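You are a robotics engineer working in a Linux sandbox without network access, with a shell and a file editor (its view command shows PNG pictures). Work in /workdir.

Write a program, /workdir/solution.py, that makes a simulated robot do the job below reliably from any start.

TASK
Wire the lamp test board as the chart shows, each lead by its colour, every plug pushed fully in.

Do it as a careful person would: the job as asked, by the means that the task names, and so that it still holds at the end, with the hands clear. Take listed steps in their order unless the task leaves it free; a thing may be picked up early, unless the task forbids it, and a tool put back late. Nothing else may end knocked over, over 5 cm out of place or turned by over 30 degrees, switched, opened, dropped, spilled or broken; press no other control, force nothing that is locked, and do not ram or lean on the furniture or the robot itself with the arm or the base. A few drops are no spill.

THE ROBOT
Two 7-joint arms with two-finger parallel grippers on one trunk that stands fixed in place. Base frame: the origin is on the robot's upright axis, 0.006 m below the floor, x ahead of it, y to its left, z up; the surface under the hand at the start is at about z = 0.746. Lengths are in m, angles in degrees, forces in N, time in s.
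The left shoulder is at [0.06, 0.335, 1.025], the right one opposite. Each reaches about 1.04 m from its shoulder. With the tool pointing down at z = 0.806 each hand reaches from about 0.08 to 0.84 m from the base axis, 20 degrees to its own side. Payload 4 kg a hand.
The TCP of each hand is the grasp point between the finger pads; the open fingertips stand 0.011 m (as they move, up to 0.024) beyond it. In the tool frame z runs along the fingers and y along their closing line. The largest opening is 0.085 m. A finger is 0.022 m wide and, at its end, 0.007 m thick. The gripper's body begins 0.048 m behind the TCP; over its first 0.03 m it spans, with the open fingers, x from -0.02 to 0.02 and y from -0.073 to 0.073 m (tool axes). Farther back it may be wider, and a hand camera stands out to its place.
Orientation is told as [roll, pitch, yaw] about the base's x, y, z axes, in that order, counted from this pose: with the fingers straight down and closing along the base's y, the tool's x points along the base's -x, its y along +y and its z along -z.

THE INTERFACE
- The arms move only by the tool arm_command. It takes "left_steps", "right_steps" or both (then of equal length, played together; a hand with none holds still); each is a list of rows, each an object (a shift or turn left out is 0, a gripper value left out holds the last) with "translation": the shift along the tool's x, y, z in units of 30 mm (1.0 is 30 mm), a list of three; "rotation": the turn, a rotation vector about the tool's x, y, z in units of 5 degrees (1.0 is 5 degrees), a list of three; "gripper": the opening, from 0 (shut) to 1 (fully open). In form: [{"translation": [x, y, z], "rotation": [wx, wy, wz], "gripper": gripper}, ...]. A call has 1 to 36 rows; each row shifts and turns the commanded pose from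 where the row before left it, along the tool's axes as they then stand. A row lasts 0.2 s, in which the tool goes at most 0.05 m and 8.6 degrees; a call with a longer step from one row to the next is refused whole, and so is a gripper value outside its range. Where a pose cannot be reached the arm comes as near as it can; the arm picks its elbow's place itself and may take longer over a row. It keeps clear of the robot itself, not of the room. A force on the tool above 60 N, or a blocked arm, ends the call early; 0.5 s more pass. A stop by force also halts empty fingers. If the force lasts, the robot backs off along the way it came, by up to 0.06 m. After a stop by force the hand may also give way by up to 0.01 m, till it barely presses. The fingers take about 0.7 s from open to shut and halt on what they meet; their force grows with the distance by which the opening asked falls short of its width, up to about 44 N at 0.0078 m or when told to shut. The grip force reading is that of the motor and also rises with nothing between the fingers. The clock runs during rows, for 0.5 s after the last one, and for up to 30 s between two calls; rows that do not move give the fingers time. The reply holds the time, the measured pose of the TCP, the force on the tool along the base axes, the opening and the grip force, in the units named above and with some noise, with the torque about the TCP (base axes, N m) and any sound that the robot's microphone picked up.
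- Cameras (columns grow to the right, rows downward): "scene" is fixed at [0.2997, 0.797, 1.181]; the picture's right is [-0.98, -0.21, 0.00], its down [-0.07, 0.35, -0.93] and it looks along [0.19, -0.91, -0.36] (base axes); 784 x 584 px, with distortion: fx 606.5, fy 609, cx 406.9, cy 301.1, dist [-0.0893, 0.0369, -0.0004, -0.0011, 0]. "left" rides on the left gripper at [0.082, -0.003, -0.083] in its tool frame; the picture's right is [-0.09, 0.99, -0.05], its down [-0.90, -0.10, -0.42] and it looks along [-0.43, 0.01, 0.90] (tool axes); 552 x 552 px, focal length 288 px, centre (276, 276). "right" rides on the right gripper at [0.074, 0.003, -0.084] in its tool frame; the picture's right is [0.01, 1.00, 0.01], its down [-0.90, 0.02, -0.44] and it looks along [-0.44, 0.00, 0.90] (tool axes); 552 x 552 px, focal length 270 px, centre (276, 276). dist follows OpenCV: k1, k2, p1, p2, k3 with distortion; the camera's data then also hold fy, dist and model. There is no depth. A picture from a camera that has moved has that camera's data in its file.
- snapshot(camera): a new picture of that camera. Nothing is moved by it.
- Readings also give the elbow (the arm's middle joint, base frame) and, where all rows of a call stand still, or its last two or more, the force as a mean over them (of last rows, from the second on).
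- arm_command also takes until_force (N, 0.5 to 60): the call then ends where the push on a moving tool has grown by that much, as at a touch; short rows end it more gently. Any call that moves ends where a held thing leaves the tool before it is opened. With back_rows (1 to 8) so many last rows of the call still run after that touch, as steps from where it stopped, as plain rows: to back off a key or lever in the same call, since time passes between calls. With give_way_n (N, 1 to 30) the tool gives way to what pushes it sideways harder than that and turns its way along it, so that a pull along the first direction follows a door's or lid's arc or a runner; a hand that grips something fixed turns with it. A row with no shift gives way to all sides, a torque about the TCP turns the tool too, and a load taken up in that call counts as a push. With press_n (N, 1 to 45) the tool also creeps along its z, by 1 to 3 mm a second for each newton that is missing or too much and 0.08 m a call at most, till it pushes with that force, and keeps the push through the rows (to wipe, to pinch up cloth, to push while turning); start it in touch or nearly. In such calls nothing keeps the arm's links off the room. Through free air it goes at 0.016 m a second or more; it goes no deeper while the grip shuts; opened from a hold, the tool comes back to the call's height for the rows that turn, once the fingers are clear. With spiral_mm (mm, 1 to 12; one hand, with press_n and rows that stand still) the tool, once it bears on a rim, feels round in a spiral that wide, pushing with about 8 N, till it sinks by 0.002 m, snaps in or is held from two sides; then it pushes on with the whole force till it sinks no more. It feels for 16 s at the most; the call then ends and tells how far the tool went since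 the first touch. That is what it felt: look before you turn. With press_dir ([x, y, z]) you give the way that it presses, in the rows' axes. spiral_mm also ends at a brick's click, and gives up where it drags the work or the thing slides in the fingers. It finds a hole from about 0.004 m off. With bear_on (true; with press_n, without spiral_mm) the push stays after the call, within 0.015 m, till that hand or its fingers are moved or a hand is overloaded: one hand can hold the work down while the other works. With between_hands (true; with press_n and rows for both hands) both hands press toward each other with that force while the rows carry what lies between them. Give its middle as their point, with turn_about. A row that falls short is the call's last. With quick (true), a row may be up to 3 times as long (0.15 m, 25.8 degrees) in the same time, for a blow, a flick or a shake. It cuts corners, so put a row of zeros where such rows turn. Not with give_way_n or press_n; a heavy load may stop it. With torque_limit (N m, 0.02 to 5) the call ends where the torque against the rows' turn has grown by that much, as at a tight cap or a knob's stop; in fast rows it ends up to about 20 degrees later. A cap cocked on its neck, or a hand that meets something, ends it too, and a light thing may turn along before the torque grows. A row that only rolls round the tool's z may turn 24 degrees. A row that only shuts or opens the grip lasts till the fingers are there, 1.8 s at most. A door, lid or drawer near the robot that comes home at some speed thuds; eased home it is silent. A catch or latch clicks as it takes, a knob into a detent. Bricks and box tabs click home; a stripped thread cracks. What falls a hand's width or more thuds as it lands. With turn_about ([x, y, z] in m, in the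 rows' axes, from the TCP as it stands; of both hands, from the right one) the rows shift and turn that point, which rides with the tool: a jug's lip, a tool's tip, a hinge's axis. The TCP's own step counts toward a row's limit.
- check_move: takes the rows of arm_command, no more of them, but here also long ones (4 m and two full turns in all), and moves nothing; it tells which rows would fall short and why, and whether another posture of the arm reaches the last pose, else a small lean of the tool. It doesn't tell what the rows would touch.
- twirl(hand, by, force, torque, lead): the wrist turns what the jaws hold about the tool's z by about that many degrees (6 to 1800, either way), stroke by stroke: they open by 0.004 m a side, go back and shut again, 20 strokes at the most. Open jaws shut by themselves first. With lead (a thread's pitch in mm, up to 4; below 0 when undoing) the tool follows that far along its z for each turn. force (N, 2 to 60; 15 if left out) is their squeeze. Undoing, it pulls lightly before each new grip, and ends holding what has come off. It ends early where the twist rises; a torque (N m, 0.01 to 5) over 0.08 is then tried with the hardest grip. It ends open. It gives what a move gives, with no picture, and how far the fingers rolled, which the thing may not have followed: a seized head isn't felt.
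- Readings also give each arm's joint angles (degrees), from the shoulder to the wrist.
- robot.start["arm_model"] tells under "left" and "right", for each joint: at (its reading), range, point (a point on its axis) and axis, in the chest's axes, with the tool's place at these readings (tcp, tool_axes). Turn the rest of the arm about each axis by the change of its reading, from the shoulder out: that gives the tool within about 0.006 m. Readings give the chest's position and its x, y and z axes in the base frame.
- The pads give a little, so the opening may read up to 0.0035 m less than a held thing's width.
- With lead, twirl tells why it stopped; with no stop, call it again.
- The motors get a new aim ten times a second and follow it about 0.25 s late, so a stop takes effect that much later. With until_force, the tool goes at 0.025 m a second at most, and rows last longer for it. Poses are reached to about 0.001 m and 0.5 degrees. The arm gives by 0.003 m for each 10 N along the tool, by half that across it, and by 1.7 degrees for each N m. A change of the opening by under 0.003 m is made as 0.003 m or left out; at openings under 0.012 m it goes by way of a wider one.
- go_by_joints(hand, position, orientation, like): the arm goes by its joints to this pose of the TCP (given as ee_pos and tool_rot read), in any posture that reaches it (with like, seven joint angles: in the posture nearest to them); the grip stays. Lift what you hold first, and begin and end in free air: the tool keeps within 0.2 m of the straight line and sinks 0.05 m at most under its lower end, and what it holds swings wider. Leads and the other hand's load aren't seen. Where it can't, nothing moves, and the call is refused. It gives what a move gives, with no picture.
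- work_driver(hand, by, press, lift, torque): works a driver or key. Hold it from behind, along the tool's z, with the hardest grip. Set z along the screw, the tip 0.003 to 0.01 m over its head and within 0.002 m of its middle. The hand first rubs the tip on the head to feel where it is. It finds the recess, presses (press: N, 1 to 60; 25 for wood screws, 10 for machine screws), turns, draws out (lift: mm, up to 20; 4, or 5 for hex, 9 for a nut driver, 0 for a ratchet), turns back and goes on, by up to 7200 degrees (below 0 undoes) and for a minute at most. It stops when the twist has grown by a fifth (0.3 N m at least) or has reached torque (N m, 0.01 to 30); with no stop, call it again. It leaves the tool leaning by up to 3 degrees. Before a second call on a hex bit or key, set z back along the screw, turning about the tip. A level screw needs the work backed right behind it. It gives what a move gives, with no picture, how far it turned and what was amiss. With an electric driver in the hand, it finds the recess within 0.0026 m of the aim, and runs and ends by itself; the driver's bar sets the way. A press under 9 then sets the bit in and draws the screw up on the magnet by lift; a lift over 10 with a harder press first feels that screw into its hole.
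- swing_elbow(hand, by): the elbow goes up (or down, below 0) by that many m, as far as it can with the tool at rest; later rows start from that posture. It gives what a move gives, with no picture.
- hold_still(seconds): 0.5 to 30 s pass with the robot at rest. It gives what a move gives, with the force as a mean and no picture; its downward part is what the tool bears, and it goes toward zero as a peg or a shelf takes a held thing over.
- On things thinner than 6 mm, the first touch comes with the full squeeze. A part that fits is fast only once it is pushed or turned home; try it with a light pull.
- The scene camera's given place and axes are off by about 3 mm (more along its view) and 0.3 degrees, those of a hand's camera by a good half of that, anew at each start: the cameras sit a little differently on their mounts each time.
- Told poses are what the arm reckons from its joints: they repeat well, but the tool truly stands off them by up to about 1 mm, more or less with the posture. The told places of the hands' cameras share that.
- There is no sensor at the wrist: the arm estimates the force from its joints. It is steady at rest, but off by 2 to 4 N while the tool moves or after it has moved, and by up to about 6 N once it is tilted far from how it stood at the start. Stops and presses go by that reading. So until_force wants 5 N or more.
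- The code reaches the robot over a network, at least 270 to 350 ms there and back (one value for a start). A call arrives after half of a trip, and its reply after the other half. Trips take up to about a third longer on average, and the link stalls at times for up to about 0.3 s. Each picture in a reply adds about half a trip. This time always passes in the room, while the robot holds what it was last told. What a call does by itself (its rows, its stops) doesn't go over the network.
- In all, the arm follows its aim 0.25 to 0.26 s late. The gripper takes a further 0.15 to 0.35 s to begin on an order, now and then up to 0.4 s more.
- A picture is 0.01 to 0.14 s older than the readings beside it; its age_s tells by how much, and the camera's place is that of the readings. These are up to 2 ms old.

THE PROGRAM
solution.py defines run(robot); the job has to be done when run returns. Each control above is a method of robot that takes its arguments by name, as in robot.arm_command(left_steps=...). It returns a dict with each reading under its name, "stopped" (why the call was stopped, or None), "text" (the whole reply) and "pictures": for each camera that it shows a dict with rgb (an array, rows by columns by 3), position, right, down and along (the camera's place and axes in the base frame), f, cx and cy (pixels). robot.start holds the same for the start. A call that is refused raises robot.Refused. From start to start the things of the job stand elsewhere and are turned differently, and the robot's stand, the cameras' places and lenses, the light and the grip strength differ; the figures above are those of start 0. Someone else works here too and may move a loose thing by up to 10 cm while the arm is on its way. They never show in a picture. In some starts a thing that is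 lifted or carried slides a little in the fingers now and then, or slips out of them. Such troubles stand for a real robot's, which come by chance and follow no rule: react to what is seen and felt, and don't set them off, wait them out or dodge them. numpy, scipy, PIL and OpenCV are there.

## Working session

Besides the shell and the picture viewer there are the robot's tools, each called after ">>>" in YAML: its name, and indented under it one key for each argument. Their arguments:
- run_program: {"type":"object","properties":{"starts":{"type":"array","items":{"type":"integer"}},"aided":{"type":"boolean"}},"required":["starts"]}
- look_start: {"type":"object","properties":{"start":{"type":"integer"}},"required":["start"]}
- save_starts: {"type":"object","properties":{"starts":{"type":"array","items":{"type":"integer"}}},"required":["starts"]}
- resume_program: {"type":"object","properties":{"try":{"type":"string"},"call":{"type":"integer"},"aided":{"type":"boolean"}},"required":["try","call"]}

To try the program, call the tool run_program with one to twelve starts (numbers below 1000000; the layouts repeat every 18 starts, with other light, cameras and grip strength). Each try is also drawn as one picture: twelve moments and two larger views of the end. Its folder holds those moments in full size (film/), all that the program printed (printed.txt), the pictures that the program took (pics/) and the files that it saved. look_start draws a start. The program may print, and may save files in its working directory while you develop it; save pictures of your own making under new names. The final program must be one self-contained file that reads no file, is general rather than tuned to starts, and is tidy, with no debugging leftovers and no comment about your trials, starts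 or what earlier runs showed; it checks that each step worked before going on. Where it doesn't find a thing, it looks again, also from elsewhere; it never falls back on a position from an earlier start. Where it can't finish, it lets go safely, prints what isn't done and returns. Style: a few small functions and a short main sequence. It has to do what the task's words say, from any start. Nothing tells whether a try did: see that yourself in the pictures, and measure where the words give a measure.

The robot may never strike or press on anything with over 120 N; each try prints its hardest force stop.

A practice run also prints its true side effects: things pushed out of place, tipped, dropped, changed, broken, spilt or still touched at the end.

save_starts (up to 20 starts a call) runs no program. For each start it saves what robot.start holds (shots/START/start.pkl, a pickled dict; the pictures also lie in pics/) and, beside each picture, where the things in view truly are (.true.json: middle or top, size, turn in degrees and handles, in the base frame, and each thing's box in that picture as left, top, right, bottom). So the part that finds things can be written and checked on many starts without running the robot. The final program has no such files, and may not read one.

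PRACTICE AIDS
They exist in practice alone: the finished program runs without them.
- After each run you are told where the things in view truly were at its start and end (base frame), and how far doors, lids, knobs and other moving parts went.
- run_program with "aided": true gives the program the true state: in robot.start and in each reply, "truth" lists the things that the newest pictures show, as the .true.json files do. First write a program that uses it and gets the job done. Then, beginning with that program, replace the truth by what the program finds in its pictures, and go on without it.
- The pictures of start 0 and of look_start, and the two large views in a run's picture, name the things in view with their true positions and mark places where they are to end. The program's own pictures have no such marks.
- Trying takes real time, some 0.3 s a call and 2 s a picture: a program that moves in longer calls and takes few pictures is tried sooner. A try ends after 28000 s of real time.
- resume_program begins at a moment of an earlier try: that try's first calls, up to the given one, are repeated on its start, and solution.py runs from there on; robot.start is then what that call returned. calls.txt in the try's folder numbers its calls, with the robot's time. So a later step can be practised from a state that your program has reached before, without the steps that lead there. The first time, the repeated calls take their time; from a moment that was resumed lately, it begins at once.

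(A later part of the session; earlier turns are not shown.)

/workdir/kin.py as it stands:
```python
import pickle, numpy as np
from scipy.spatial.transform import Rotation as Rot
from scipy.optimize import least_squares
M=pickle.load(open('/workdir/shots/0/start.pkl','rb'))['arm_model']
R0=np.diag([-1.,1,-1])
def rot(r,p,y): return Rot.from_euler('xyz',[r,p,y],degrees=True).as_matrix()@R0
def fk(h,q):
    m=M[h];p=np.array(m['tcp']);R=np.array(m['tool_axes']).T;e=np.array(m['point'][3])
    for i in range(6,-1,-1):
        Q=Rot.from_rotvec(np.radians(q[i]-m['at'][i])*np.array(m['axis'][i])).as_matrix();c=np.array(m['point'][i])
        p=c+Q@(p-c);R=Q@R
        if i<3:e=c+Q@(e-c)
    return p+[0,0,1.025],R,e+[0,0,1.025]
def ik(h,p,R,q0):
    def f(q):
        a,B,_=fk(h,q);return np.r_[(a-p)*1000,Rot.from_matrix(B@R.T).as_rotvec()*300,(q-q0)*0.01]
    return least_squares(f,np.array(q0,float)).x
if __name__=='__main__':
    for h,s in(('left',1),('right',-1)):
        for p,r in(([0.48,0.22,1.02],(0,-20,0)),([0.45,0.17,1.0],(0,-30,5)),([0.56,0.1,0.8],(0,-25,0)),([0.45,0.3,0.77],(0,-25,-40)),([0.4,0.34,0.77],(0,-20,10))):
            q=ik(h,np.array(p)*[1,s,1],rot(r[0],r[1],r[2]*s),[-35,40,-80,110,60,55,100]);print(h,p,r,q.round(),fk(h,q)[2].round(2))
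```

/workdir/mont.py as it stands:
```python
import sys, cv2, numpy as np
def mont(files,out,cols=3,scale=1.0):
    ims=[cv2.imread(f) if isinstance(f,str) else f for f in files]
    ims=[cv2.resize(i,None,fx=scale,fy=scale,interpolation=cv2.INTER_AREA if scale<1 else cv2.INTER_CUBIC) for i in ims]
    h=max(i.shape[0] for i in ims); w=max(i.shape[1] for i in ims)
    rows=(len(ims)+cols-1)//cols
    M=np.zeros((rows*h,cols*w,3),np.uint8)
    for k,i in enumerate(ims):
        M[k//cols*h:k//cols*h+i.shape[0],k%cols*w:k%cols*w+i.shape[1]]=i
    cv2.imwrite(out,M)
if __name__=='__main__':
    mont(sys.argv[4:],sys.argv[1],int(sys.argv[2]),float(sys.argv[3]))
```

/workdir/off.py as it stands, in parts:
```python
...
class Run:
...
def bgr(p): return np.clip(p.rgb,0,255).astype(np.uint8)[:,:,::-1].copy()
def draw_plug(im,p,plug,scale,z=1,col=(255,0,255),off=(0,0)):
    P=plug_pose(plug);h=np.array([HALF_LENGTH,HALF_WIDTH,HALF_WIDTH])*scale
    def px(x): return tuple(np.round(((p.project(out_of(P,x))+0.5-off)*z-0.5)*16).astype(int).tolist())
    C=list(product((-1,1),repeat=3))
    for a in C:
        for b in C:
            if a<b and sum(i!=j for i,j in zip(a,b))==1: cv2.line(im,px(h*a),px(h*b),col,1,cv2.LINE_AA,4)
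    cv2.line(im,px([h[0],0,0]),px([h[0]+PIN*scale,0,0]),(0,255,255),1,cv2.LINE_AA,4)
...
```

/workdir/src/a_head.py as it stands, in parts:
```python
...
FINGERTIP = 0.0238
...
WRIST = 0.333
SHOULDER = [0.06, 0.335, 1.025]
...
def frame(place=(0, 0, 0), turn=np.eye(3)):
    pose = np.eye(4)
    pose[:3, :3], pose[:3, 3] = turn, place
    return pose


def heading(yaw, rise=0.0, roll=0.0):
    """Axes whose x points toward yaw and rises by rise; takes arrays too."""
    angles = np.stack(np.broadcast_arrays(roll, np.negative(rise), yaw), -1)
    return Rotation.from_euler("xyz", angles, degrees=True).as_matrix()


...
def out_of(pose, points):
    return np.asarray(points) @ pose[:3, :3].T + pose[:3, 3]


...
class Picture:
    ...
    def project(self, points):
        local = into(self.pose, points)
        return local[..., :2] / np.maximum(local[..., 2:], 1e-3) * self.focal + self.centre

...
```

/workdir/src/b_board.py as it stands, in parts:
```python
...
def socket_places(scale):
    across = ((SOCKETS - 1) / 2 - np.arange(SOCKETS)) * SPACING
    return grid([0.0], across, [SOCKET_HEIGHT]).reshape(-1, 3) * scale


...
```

```bash
cd /workdir && grep -v ' cmd \|  plug \|] lead' runs/009_start27/log.txt | cut -c1-150 | head -70; grep -n -m1 -A22 'probe' runs/009_start27/log.txt | cut -c1-170
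```

```text
[p8] calib left 50 58 0.27 [ 1.7 -0.5 -4.  -3.5  8.1  0.6  0.4  5.6  3.   1.5 -2. ] [0.6054 0.0497 0.7404] 0.9702
[p14] calib right 46 52 0.13 [ 2.   1.9 -2.5 -2.1  6.6  0.7 -0.1 -1.2  1.  -0.2  0.1] [0.606  0.052  0.7419] 0.9687
[p19] LEAD orange
[p22]   grasp 0.0 [-104.4 -172.     4. ] yaw -34 open 24.3
[p22] TAKE orange right socket 12 landing -0.2852087052919862
[p23]   last look 1.18 1.32 [ 0.3 -0.1 -0. ]
[p24]   held 1.16 [ -51.5 -219.1   39.5    0.     0.3    0. ] d [-4.8 -0.2  3.7  0.   0.2  0. ]
[p24]   probe 0 0 -5.6 [-27.3  -2.8   8.9]
[p24]   probe 0 1 -5.5 [-26.1  -1.1   5.4]
[p24] TROUBLE the right hand did not arrive
[p28] LEAD orange
[p31]   grasp 0.0 [-156.4 -288.6    4.1] yaw -61 open 23.7
[p31] TAKE orange right socket 13 landing -0.19524665170871097
[p32]   last look 1.08 1.28 [ 0.4 -0.3 -0. ]
[p33]   held 1.1 [ -50.8 -260.8   38.9    0.     1.     0. ] d [-3.6  0.3  3.2  0.   0.9  0. ]
[p33]   probe 0 0 -4.1 [-22.2   0.4   7.1]
[p33]   probe 0 1 -2.9 [-21.7   0.3   8.1]
[p33]   probe 0 -1 -4.3 [-22.6  -0.4   7.9]
[p33]   probe 1 0 -4.4 [-25.   -0.5   8.1]
[p33]   probe -1 0 -4.3 [-25.1   0.9   7.1]
[p33] TROUBLE the pin did not find its socket
[p37] LEAD orange
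[p40]   grasp 0.0 [-116.4 -148.8    3.6] yaw 46 open 23.9
[p40] TAKE orange right socket 12 landing -0.2852087052919862
[p41]   last look 1.2 1.29 [-0.2 -0.9 -0. ]
[p42]   held 1.17 [ -51.  -220.7   36.7    0.     1.6    0. ] d [-3.7  0.1  1.8  0.   1.6  0. ]
[p42]   probe 0 0 -3.8 [-21.3  -1.5   5.4]
[p42]   probe 0 1 -3.0 [-22.2  -2.9   7.8]
[p42]   probe 0 -1 -3.9 [-22.   -2.9   7. ]
[p42]   probe 1 0 -3.8 [-21.7  -3.    6.3]
[p42]   probe -1 0 -3.8 [-22.5  -3.    6.4]
[p42] TROUBLE the pin did not find its socket
[p46] LEAD green
[p49]   grasp 0.02 [-113.5  157.1    3.8] yaw -7 open 23.8
[p49] TAKE green left socket 1 landing 0.2852087052919862
[p50]   last look 1.06 1.24 [ 0.1 -0.   0. ]
[p51]   held 1.15 [-47.5 219.4  33.8   0.    2.2   0. ] d [ 0.2 -0.7 -0.   0.   2.2  0. ]
[p51]   probe 0 0 -0.4 [-21.2  -0.2   4. ]
[p51]   probe 0 1 6.2 [-9.7  0.1  1.3]
[p51]   HOME green 14.0 [-31.3  -1.1   3.7]
[p56]   grasp 0.0 [-147.8  288.4    3.2] yaw 67 open 24.7
[p56] TAKE green left socket 0 landing None
[p57]   last look 1.09 1.18 [ 0.3 -0.8 -0.1]
[p58]   held 1.04 [-47.1 259.1  35.9   0.    3.4   0. ] d [-0.4 -0.6 -0.   0.   3.3  0. ]
[p58]   probe 0 0 0.5 [-21.6  -0.9   6.5]
[p58]   probe 0 1 6.5 [-8.5 -1.4  2. ]
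[p58]   NOT HOME green 62.1 [-7.4  1.7 -2. ]
[p63] LEAD yellow
[p66]   grasp 0.0 [-104.5  -17.1    3.9] yaw -34 open 24.4
[p66] TAKE yellow left socket 6 landing 0.08501897320836238
[p67]   last look 1.16 1.28 [-0.8  0.5 -0. ]
[p68]   held 1.18 [-52.7  19.5  40.8   0.   -1.3   0. ] d [-6.6 -0.7  5.3  0.  -1.4  0. ]
[p68]   probe 0 0 9.8 [-3.6  0.6 -0.1]
[p68]   NOT HOME yellow 60.9 [-14.2   1.2   0.6]
[p73]   grasp 0.0 [-172.3   91.3    3.4] yaw -265 open 24.7
[p73] TAKE yellow left socket 3 landing None
[p74]   last look 1.15 1.33 [-1.  -1.4  0.1]
[p75]   held 1.2 [-52.5 139.   39.3   0.   -0.3   0. ] d [-6.3 -0.9  3.6  0.  -0.6  0. ]
[p75]   probe 0 0 9.4 [-2.9 -0.  -0.6]
[p75]   NOT HOME yellow 65.9 [-3.6  1.9 -0.7]
[p80] LEAD purple
[p83]   grasp 0.0 [-176.7 -105.3    3.8] yaw -25 open 23.6
[p83] TAKE purple right socket 11 landing -0.11517075887526143
[p84]   last look 0.97 1.13 [ 0.3  0.1 -0. ]
[p85]   held 1.19 [ -46.  -180.9   35.5    0.     3.1    0. ] d [0.5 0.  0.  0.  3.  0. ]
[p85]   probe 0 0 9.2 [-1.6  0.  -1.3]
[p85]   NOT HOME purple 61.9 [-6.6  0.5 -0.7]
[p90]   grasp 0.0 [-112.4  -55.4    3.9] yaw 83 open 25.2
[p90] TAKE purple right socket 9 landing None
[p91]   last look 1.03 1.01 [-0.8 -0.   0. ]
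67:[p24]   probe 0 0 -5.6 [-27.3  -2.8   8.9]
68-[p24]    cmd 133.8 r 4  [ -31.4 -219.3   29.9] [  0.4 -15.7  -6.8] F [-6.  1.  1.] w 0.0112 q [  6  42 -27 107  55  32 102] 
69-[p24]    cmd 135.0 r 1  [ -31.2 -219.3   31.9] [  0.4 -15.5  -6.9] F [-6.  0. -1.] w 0.0112 q [  5  42 -28 107  54  32 102] 
70-[p24]    cmd 137.7 r 9  [ -31.5 -219.    31.7] [  0.1 -14.3  -6.5] F [-26.  -1.   5.] w 0.0112 q [  4  43 -29 105  53  34 105] 
71-[p24]   probe 0 1 -5.5 [-26.1  -1.1   5.4]
72-[p24]    cmd 139.4 r 4  [ -28.7 -219.7   35. ] [  0.5 -16.1  -7.1] F [-3.  1.  2.] w 0.0112 q [  5  42 -27 107  55  32 102] 
73-[p24]    cmd 140.8 r 2  [ -28.2 -219.6   33.9] [  0.5 -17.1  -7.2] F [-6. -1. 12.] w 0.0112 q [  7  41 -26 108  56  30 100] 
74-[p24] TROUBLE the right hand did not arrive
75-[p24]    cmd 144.4 r 8 {'until_force': 12} [ -70.6 -219.4    4.1] [  0.5 -16.4  -7.1] F [-2.  1.  2.] w 0.0112 q [ 14  41 -19 115  64  23  87] 
76-[p24]    cmd 145.8 r 1  [ -70.5 -219.9    3. ] [  0.3 -15.9  -7. ] F [-2.  1.  2.] w 0.022 q [ 13  42 -20 114  63  24  88] 
77-[p24]    cmd 147.6 r 4  [ -86.  -221.1   57.3] [  0.3 -15.2  -7.1] F [ 0.  0. -1.] w 0.022 q [  7  35 -29 114  53  32  98] 
78-[p24]    cmd 150.8 r 12  [-108.5 -549.8  295.8] [  0.2 -19.5 -30. ] F [-1.  0.  1.] w 0.0852 q [-54   0 -34 108   4  53 168] 
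79-[p24]    cmd 152.9 l 6  [-110.2  389.4  239.8] [ 0.   0.1 -7. ] F [-1.  1.  2.] w 0.0852 q [-163  -40 -116   77  145  -85   51] 
80-[p25]    cmd 156.4 l 7  [-109.7  130.9  240. ] [ 0.  -0.1 -6.9] F [-3. -0.  1.] w 0.0852 q [-128  -38 -111   82  145  -84   23] 
81-[p26]    cmd 160.3 l 8  [-225.9  405.5  300. ] [  0.1 -20.   30.1] F [-3.  0. -1.] w 0.0852 q [-118  -18  -76  107  155  -59   19] 
82-[p26]    cmd 164.1 r 11  [-111.2 -130.7  237.7] [-0.2  0.1 -7. ] F [-1.  0. -0.] w 0.0852 q [  5  36 -49  77  26  79 120] 
83-[p27]    cmd 167.6 r 7  [-109.5 -389.1  239.4] [-0.4  0.3 -6.4] F [-2. -1. -1.] w 0.0852 q [-38  22 -54  97  19  71 153] 
84-[p28] lead red
85-[p28]   plug 1.1 [-140.1  309.9    6.    -0.4    0.     0. ]
86-[p28]   plug 1.06 [-111.4  246.6    6.     4.     0.     0. ]
87-[p28]   plug 0.62 [-271.  -529.8    6.    -1.     0.     0. ]
88-[p28] lead orange
89-[p28]   plug 1.08 [-155.4 -291.9    6.   -60.6    0.     0. ]
```

View /workdir/runs/009_start27/film.png

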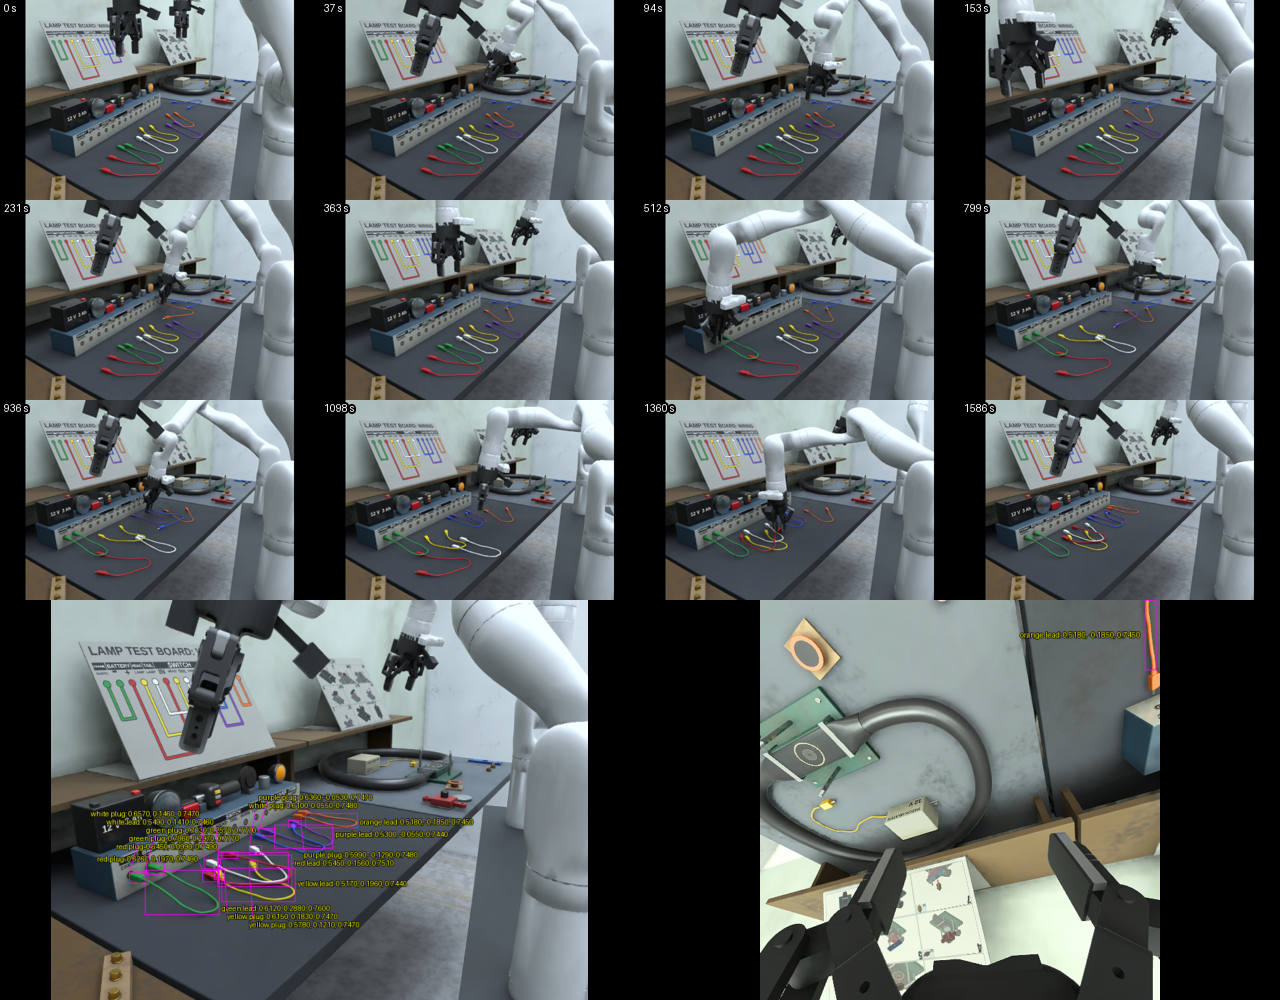

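```bash
cd /workdir && f(){ sed 's/ q \[[^]]*\]//' | cut -c1-150; }; grep '^\[p51\]\|^\[p58\]' runs/009_start27/log.txt | f; echo; grep 'held\|probe\|HOME\|calib' runs/009_start22/log.txt | head -24 | f; grep -B16 -m1 'NOT HOME' runs/009_start22/log.txt | f
```

```text
[p51]   held 1.15 [-47.5 219.4  33.8   0.    2.2   0. ] d [ 0.2 -0.7 -0.   0.   2.2  0. ]
[p51]    cmd 426.3 l 3  [-34.6 221.3  33.5] [  0.4 -14.1  -7. ] F [-3.  0.  0.] w 0.0112 
[p51]    cmd 428.9 l 9  [-31.  220.6  34. ] [  0.3 -13.1  -6.9] F [-21.  -0.   4.] w 0.0112 
[p51]   probe 0 0 -0.4 [-21.2  -0.2   4. ]
[p51]    cmd 430.8 l 4  [-34.6 221.1  34.1] [  0.2 -13.8  -7. ] F [-3.  1. -1.] w 0.0112 
[p51]    cmd 431.9 l 1  [-34.3 220.8  38.1] [  0.2 -13.9  -6.9] F [-2.  2. -1.] w 0.0112 
[p51]    cmd 434.6 l 9  [-24.4 220.2  37.7] [  0.1 -13.6  -7. ] F [-10.   0.   1.] w 0.0112 
[p51]   probe 0 1 6.2 [-9.7  0.1  1.3]
[p51]    cmd 436.4 l 5  [-23.6 220.4  37.8] [  0.1 -13.3  -6.9] F [-15.   0.   3.] w 0.0112 
[p51]    cmd 438.2 l 5  [-22.9 220.4  38. ] [  0.1 -12.8  -6.9] F [-21.   0.   4.] w 0.0112 
[p51]    cmd 440.1 l 5  [-21.9 220.2  37.9] [  0.  -12.7  -6.8] F [-27.  -1.   6.] w 0.0112 
[p51]    cmd 442.0 l 5  [-21.8 220.2  37.9] [  0.  -12.6  -6.8] F [-35.  -0.   6.] w 0.0112 
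[p51]    cmd 443.9 l 5  [-16.6 220.7  37.3] [  0.  -12.4  -6.9] F [-31.  -1.   4.] w 0.0112 ['heard: snap']
[p51]   HOME green 14.0 [-31.3  -1.1   3.7]
[p51]    cmd 445.4 l 3  [-16.7 220.8  37.2] [  0.1 -12.6  -6.9] F [-3.  1.  0.] w 0.0112 
[p51]    cmd 446.8 l 1  [-16.6 220.8  37.4] [  0.  -12.6  -6.9] F [-3.  1.  0.] w 0.022 
[p51]    cmd 448.7 l 5  [-29.6 220.4  96.5] [  0.  -12.6  -7. ] F [-3.  0.  0.] w 0.022 
[p58]   held 1.04 [-47.1 259.1  35.9   0.    3.4   0. ] d [-0.4 -0.6 -0.   0.   3.3  0. ]
[p58]    cmd 481.8 l 3  [-34.8 261.5  31.8] [ -0.3 -12.9  -6.7] F [-1.  0.  1.] w 0.0112 
[p58]    cmd 484.5 l 9  [-30.2 260.7  31.5] [ -0.4 -12.   -6.6] F [-22.  -1.   6.] w 0.0112 
[p58]   probe 0 0 0.5 [-21.6  -0.9   6.5]
[p58]    cmd 486.1 l 4  [-34.5 260.4  32.7] [ -0.3 -13.   -6.7] F [-2.  1. -0.] w 0.0112 
[p58]    cmd 487.1 l 1  [-34.4 260.7  34.5] [ -0.3 -12.9  -6.7] F [-2.  2. -2.] w 0.0112 
[p58]    cmd 489.8 l 9  [-24.1 260.4  35.3] [ -0.4 -12.7  -6.8] F [-8. -1.  2.] w 0.0112 
[p58]   probe 0 1 6.5 [-8.5 -1.4  2. ]
[p58]    cmd 491.7 l 5  [-24.1 260.4  35.5] [ -0.4 -12.3  -6.7] F [-14.  -1.   3.] w 0.0112 
[p58]    cmd 493.6 l 5  [-23.4 260.3  35.6] [ -0.5 -12.   -6.6] F [-21.  -2.   4.] w 0.0112 
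[p58]    cmd 495.5 l 5  [-23.1 260.3  35.7] [ -0.5 -11.9  -6.5] F [-30.  -2.   6.] w 0.0112 
[p58]    cmd 497.4 l 5  [-22.4 260.4  35.7] [ -0.5 -11.6  -6.5] F [-37.  -2.   7.] w 0.0112 
[p58]    cmd 499.2 l 5  [-18.  261.3  35.4] [ -0.4 -11.1  -6.5] F [-35.   1.   5.] w 0.0112 
[p58]    cmd 501.1 l 5  [-13.9 261.9  34.9] [ -0.4 -11.2  -6.6] F [-35.   1.   5.] w 0.0112 
[p58]    cmd 503.0 l 5  [-10.1 263.   34.8] [ -0.2 -11.1  -6.7] F [-32.   3.   0.] w 0.0116 
[p58]    cmd 504.8 l 5  [  6.1 262.8  33.9] [ -0.1 -12.1  -7. ] F [-8.  1. -6.] w 0.0116 
[p58]    cmd 506.6 l 5  [ 10.4 262.8  34. ] [ -0.1 -12.2  -7.4] F [-8.  3. -6.] w 0.0116 
[p58]    cmd 508.5 l 5  [ 14.2 263.1  33.9] [ -0.1 -12.2  -7.7] F [-8.  3. -4.] w 0.0116 
[p58]    cmd 510.3 l 5  [ 18.8 263.   34. ] [ -0.1 -12.3  -8. ] F [-9.  3. -2.] w 0.0116 
[p58]    cmd 512.2 l 5  [ 22.5 263.1  33.9] [ -0.1 -12.3  -8.2] F [-9.  3. -2.] w 0.0116 
[p58]    cmd 514.1 l 5  [ 27.1 263.3  34. ] [ -0.2 -12.4  -8.4] F [-9.  2. -1.] w 0.0116 
[p58]    cmd 515.9 l 5  [ 31.5 263.2  34. ] [ -0.2 -12.4  -8.6] F [-7.  2. -2.] w 0.012 
[p58]   NOT HOME green 62.1 [-7.4  1.7 -2. ]
[p58]    cmd 517.0 l 1  [ 31.5 263.2  34. ] [ -0.1 -12.4  -8.9] F [-2.  2. -1.] w 0.0116 
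[p58]    cmd 518.2 l 1  [ 32.  262.2  33.9] [ -0.1 -12.4  -8.5] F [-0.  2. -2.] w 0.0224 
[p58]    cmd 519.8 l 4  [ 19.5 262.5  92.2] [ -0.1 -12.4  -8.4] F [-2. -0.  2.] w 0.0224 

[p8] calib left 46 51 0.18 [ 3.3 -0.3 -5.4  0.7  9.   1.9 -1.3  0.9  0.8 -1.4 -1.7] [ 0.5833 -0.1364  0.7414] 0.9888
[p14] calib right 56 62 0.25 [ 3.  -0.8 -4.1  3.5  7.3 -0.1 -0.6  0.8 -0.4 -2.3 -3. ] [ 0.5829 -0.1368  0.7426] 0.9871
[p24]   held 1.22 [ -51.3 -264.9   38.6    0.     3.3    0. ] d [-3.4  0.6  3.2  0.   3.4  0. ]
[p24]   probe 0 0 -3.4 [-23.9  -0.7  10. ]
[p24]   probe 0 1 -3.2 [-20.6  -1.8   8.7]
[p24]   probe 0 -1 -3.5 [-21.   -0.3   8.6]
[p24]   probe 1 0 -3.6 [-21.   -1.8   6.8]
[p24]   probe -1 0 -3.6 [-22.4  -1.2   9.1]
[p38]   held 1.19 [ -49.3 -264.2   36.8    0.     0.8    0. ] d [-1.6  0.5  1.3  0.   0.9  0. ]
[p38]   probe 0 0 -1.6 [-21.   -1.1   9.7]
[p38]   probe 0 1 4.7 [-8.5 -1.5 -0.6]
[p38]   NOT HOME orange 56.8 [-13.7  -3.3  -0.1]
[p53]   held 1.25 [ -47.2 -224.3   37.     0.     2.7    0. ] d [-0.1  0.8  0.8  0.   2.7  0. ]
[p53]   probe 0 0 9.4 [ 0.1  0.1 -0.8]
[p53]   NOT HOME orange 56.7 [-14.8  -0.7   2. ]
[p68]   held 1.19 [-48.4  20.8  36.    0.   11.1   0. ] d [-1.1  0.6  0.6  0.  11.2  0. ]
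[p68]   probe 0 0 9.1 [ 0.2 -1.3 -0.2]
[p68]   NOT HOME yellow 47.3 [-21.1  -0.4  -1.1]
[p75]   held 1.21 [-50.1 143.   38.    0.    3.4   0. ] d [-3.2 -0.2  1.6  0.   3.6  0. ]
[p75]   probe 0 0 9.7 [-1.  -1.3 -1.2]
[p75]   NOT HOME yellow 55.4 [-16.7   1.    0.8]
[p85]   held 1.3 [ -47.5 -183.5   35.8    0.     3.3    0. ] d [-0.   0.3 -0.7  0.   3.1  0. ]
[p85]   probe 0 0 8.6 [-1.1  0.1 -0.5]
[p85]   NOT HOME purple 64.6 [-0.4 -0.9 -0.6]
[p38]    cmd 260.3 r 9  [ -25.3 -265.8   35.6] [ -0.1 -14.4 -15.4] F [-8. -2. -1.] w 0.0117 
[p38]   probe 0 1 4.7 [-8.5 -1.5 -0.6]
[p38]    cmd 262.1 r 5  [ -24.9 -266.2   35.9] [ -0.2 -14.1 -15.3] F [-15.  -1.   2.] w 0.0117 
[p38]    cmd 264.0 r 5  [ -24.1 -266.1   35.8] [ -0.1 -13.9 -15.1] F [-20.  -0.   4.] w 0.0117 
[p38]    cmd 265.9 r 5  [ -21.8 -266.    36. ] [ -0.2 -13.7 -15.2] F [-23.  -1.   5.] w 0.0117 
[p38]    cmd 267.7 r 5  [ -17.5 -266.9   35.8] [ -0.2 -13.6 -15.3] F [-22.  -2.   3.] w 0.0117 
[p38]    cmd 269.6 r 5  [ -13.5 -267.7   35.7] [ -0.2 -13.6 -15.2] F [-22.  -2.   3.] w 0.0117 
[p38]    cmd 271.4 r 5  [  -8.  -268.6   35.3] [ -0.3 -13.6 -15.2] F [-20.  -3.   1.] w 0.0117 
[p38]    cmd 273.3 r 5  [   1.2 -269.5   34.8] [ -0.4 -13.9 -15.2] F [-11.  -2.  -3.] w 0.0117 
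[p38]    cmd 275.2 r 5  [   4.4 -269.8   34.9] [ -0.3 -13.9 -15.1] F [-13.  -3.   0.] w 0.0117 
[p38]    cmd 277.0 r 5  [   7.9 -270.4   34.7] [ -0.4 -13.8 -14.8] F [-10.  -3.  -4.] w 0.0117 
[p38]    cmd 278.9 r 5  [  12.3 -270.9   34.8] [ -0.4 -13.9 -14.6] F [-11.  -4.  -1.] w 0.0121 
[p38]    cmd 280.7 r 5  [  15.4 -271.3   34.8] [ -0.4 -13.9 -14.4] F [-12.  -4.   0.] w 0.0121 
[p38]    cmd 282.6 r 5  [  19.2 -271.7   34.7] [ -0.4 -13.9 -14.2] F [-12.  -3.  -1.] w 0.0121 
[p38]    cmd 284.4 r 5  [  23.4 -272.2   34.7] [ -0.4 -13.9 -14. ] F [-14.  -3.   2.] w 0.0121 
[p38]    cmd 286.3 r 5  [  26.8 -272.3   34.7] [ -0.4 -13.9 -13.8] F [-14.  -3.  -0.] w 0.0121 
[p38]   NOT HOME orange 56.8 [-13.7  -3.3  -0.1]
```

```bash
cd /workdir && ls runs/009_start27/film; python3 mont.py v/a.png 2 1.25 runs/009_start27/film/*0*.png 2>/dev/null; python3 - <<'E'
import glob,cv2
from mont import mont
f=sorted(glob.glob('runs/009_start27/film/*.png'));g=sorted(glob.glob('runs/009_start22/film/*.png'))
mont([f[0],f[11],g[0],g[11]],'v/a.png',2,1.2)
E
```

```text
00_0s.png
01_37s.png
02_94s.png
03_153s.png
04_231s.png
05_363s.png
06_512s.png
07_799s.png
08_936s.png
09_1098s.png
10_1360s.png
11_1586s.png
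```

View /workdir/v/a.png

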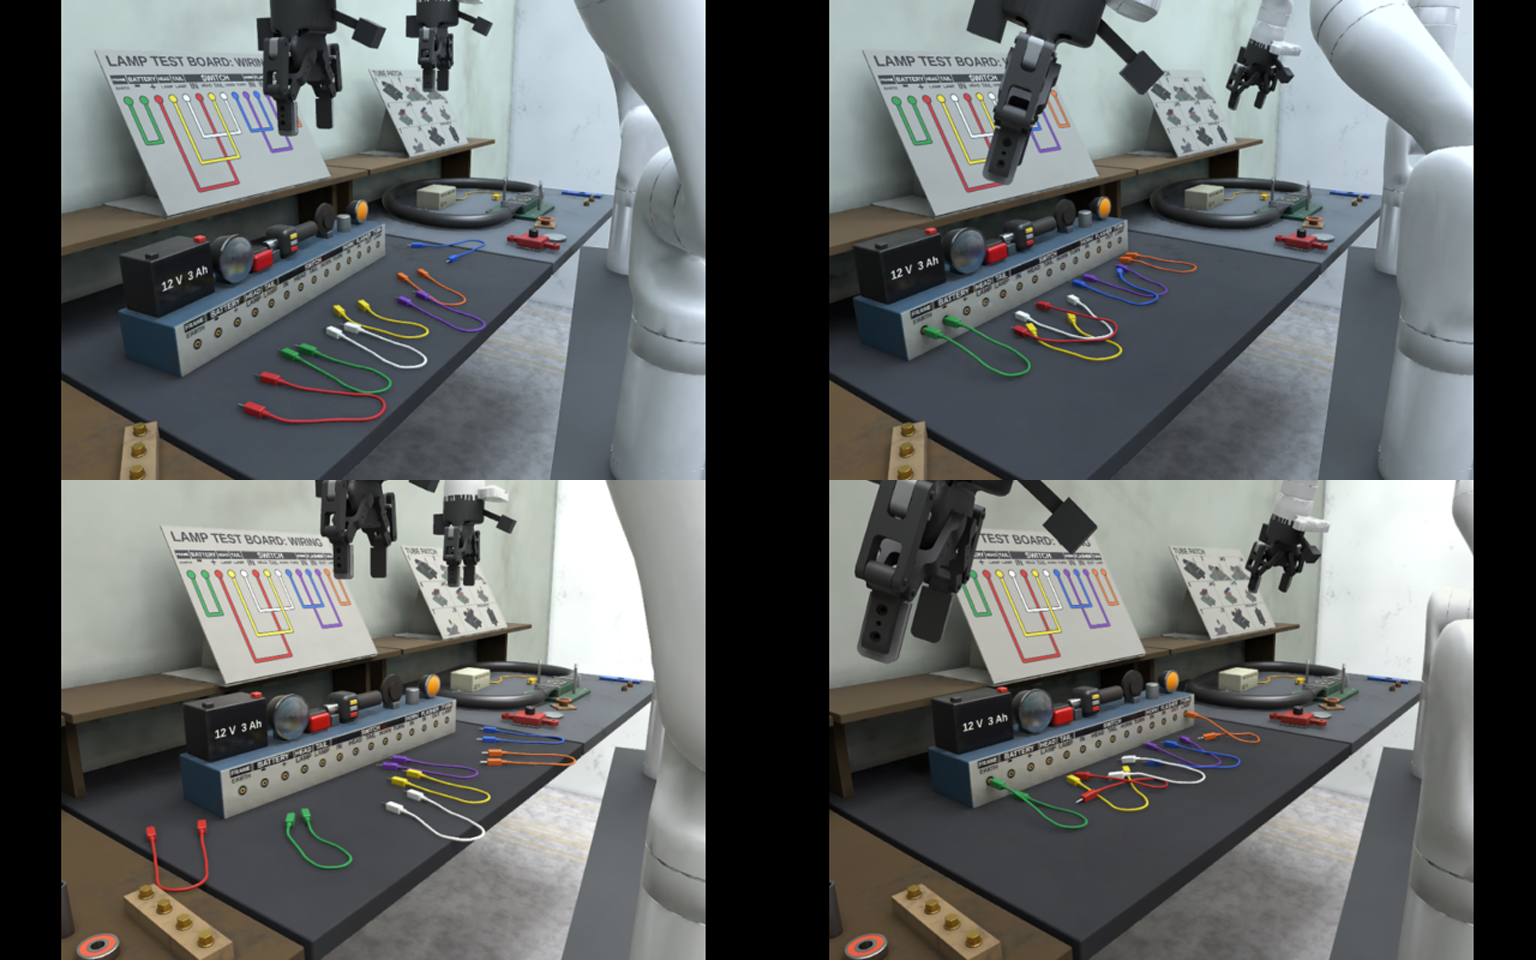

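```bash
cd /workdir
cat > t1.py <<'E'
from off import *
import kin
print(kin.M['left']['range'])
ims=[]
for d in ('009_start27','009_start22'):
  r=Run(d)
  seen=set()
  for n in r.state['notes']:
    if n[0]=='held' and (n[2] not in seen or n[1]==58) and len(ims)<14:
        seen.add(n[2])
        p=r[n[1]];c=p.project(n[4][:3]).astype(int);o=c-[35,45]
        im=cv2.resize(bgr(p)[o[1]:o[1]+130,o[0]:o[0]+70],None,fx=4,fy=4,interpolation=cv2.INTER_CUBIC)
        draw_plug(im,p,n[4],r.scale,4,off=o)
        for s in p.project(socket_places(r.scale)): cv2.circle(im,tuple(((s+0.5-o)*4).astype(int).tolist()),3,(0,0,255),-1)
        cv2.putText(im,f'{n[1]}',(2,14),0,0.5,(0,255,255));ims.append(im)
mont(ims,'v/a.png',7,1)
E
python3 t1.py
```

```text
[[-175.0, 175.0], [-126.0, 126.0], [-175.0, 175.0], [2.0, 145.0], [-175.0, 175.0], [-117.0, 117.0], [-175.0, 175.0]]
```

View /workdir/v/a.png

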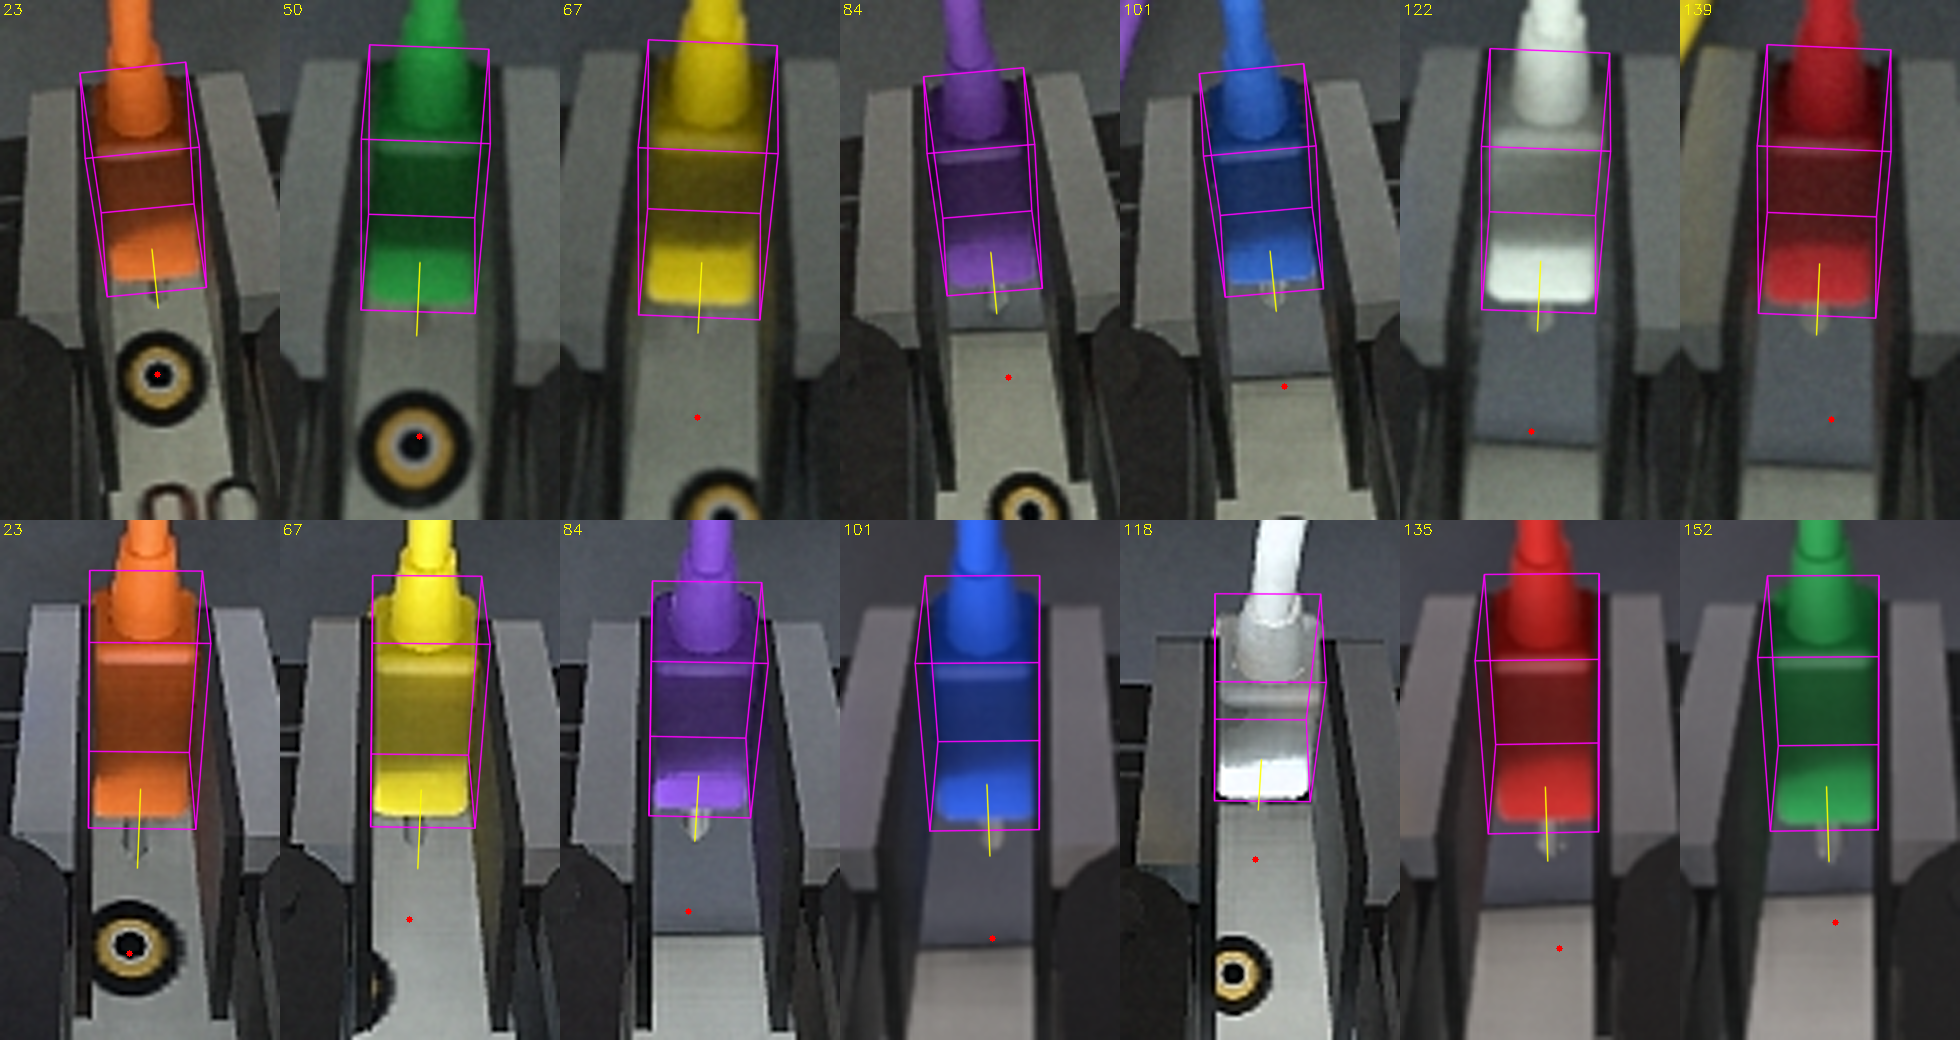

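```bash
cd /workdir && cat > vs.py <<'E'
"""vs.py run [first last]: top views of the scans with the fitted plugs"""
from off import *
ims=[]
for d in sys.argv[1].split(','):
  r=Run(d); lo,hi=(int(sys.argv[2]),int(sys.argv[3])) if len(sys.argv)>2 else (0,9999)
  for n in r.state['notes']:
    if n[0] in('scan','final') and lo<=n[1]<=hi:
        p=r[n[1]+(n[0]=='scan')];im=bgr(p)
        if n[0]=='scan':
            for q in n[4]: draw_plug(im,p,q,r.scale)
        im=im[:360,76:476].copy()
        cv2.putText(im,f'{n[1]} {n[2]}',(2,14),0,0.5,(0,255,255));ims.append(im)
mont(ims,'v/a.png',5,1)
E
python3 vs.py 009_start27 40 200; cat > t1.py <<'E'
from off import *
import kin
for by,byaw,bx in((-0.21,-20,0.61),(-0.21,20,0.61),(0,0,0.6),(0.19,-20,0.63),(0.19,20,0.63)):
  B=frame([bx,by,0.74],heading(byaw))
  for sy in (-0.268,-0.1,0.1):
    if out_of(B,[0,sy,0])[1]>0.15: continue
    print(by,byaw,sy,end=': ')
    for lean,roll in((20,-45),(25,-60)):
      P=B@frame([0.008,sy+0.075,0.08],heading(0,lean)@heading(0,0,roll)*[-1,1,-1])
      T=P@frame([0,0,-FINGERTIP])
      q=kin.ik('left',T[:3,3],T[:3,:3],[0,50,-70,80,60,55,100]);a,_,e=kin.fk('left',q)
      print(q.round(),e.round(2),round(np.linalg.norm(out_of(P,[0,0,-WRIST])-SHOULDER),2),end=' | ')
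    print(P[:3,2].round(2))
E
python3 t1.py
```

```text
-0.21 -20 -0.268: [ 27.  87. -83.  41.  58.  44. 152.] [0.44 0.15 1.05] 0.69 | [ 22.  98. -97.  44.  55.  39. 172.] [0.45 0.19 0.97] 0.68 | [-0.1  -0.89 -0.45]
-0.21 -20 -0.1: [  6.  88. -86.  59.  58.  46. 156.] [0.48 0.3  1.05] 0.64 | [  2. 100. -99.  57.  54.  46. 177.] [0.48 0.33 0.96] 0.65 | [-0.1  -0.89 -0.45]
-0.21 -20 0.1: [-12.  90. -91.  59.  53.  58. 172.] [0.47 0.43 1.03] 0.64 | [ -13.  101. -101.   52.   47.   63.  191.] [0.46 0.44 0.95] 0.66 | [-0.1  -0.89 -0.45]
-0.21 20 -0.268: [ 37.  82. -56.  33.  75.  34.  93.] [0.4  0.09 1.09] 0.71 | [ 25.  91. -77.  51. 129.  25.  66.] [0.44 0.16 1.02] 0.66 | [ 0.49 -0.74 -0.45]
-0.21 20 -0.1: [ 10.  78. -73.  83. 119.  42.  55.] [0.47 0.27 1.12] 0.55 | [  2. 100. -92.  91. 148.  45.  62.] [0.48 0.33 0.96] 0.52 | [ 0.49 -0.74 -0.45]
-0.21 20 0.1: [-16.  85. -86. 117. 130.  57.  53.] [0.46 0.46 1.06] 0.39 | [ -3.  59. -32. 123.  26. -45. 144.] [0.42 0.35 1.25] 0.36 | [ 0.49 -0.74 -0.45]
0 0 -0.268: [  2.  73. -64.  83.  80.  20. 103.] [0.46 0.33 1.15] 0.55 | [ -3.  77. -57.  86.  94.  -4.  98.] [0.47 0.36 1.13] 0.54 | [ 0.21 -0.87 -0.45]
0 0 -0.1: [-22.  75. -72.  98.  76.  22. 118.] [0.43 0.49 1.14] 0.48 | [-30.  94. -83.  97.  74.  22. 142.] [0.42 0.55 1.  ] 0.49 | [ 0.21 -0.87 -0.45]
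0 0 0.1: [-49.  86. -86.  99.  64.  42. 149.] [0.33 0.65 1.06] 0.47 | [-53. 104. -95.  94.  59.  48. 170.] [0.3  0.66 0.93] 0.5 | [ 0.21 -0.87 -0.45]
0.19 -20 -0.268: [-27.  89. -89.  89.  60.  48. 158.] [0.43 0.53 1.04] 0.52 | [-30. 104. -98.  83.  54.  54. 178.] [0.41 0.55 0.93] 0.55 | [-0.1  -0.89 -0.45]
0.19 -20 -0.1: [-38.  92. -94.  75.  52.  67. 179.] [0.38 0.6  1.02] 0.58 | [ -38.  103. -101.   65.   46.   75.  195.] [0.38 0.59 0.94] 0.62 | [-0.1  -0.89 -0.45]
0.19 20 -0.268: [ -8.  57. -37.  94.  57.  -3. 106.] [0.41 0.38 1.26] 0.5 | [-19.  68. -46.  97.  54. -17. 129.] [0.43 0.46 1.18] 0.49 | [ 0.49 -0.74 -0.45]
0.19 20 -0.1: [-37.  59. -52. 109.  71.   0. 111.] [0.34 0.55 1.25] 0.43 | [-51.  84. -70. 108.  85.   6. 123.] [0.31 0.66 1.08] 0.43 | [ 0.49 -0.74 -0.45]
```

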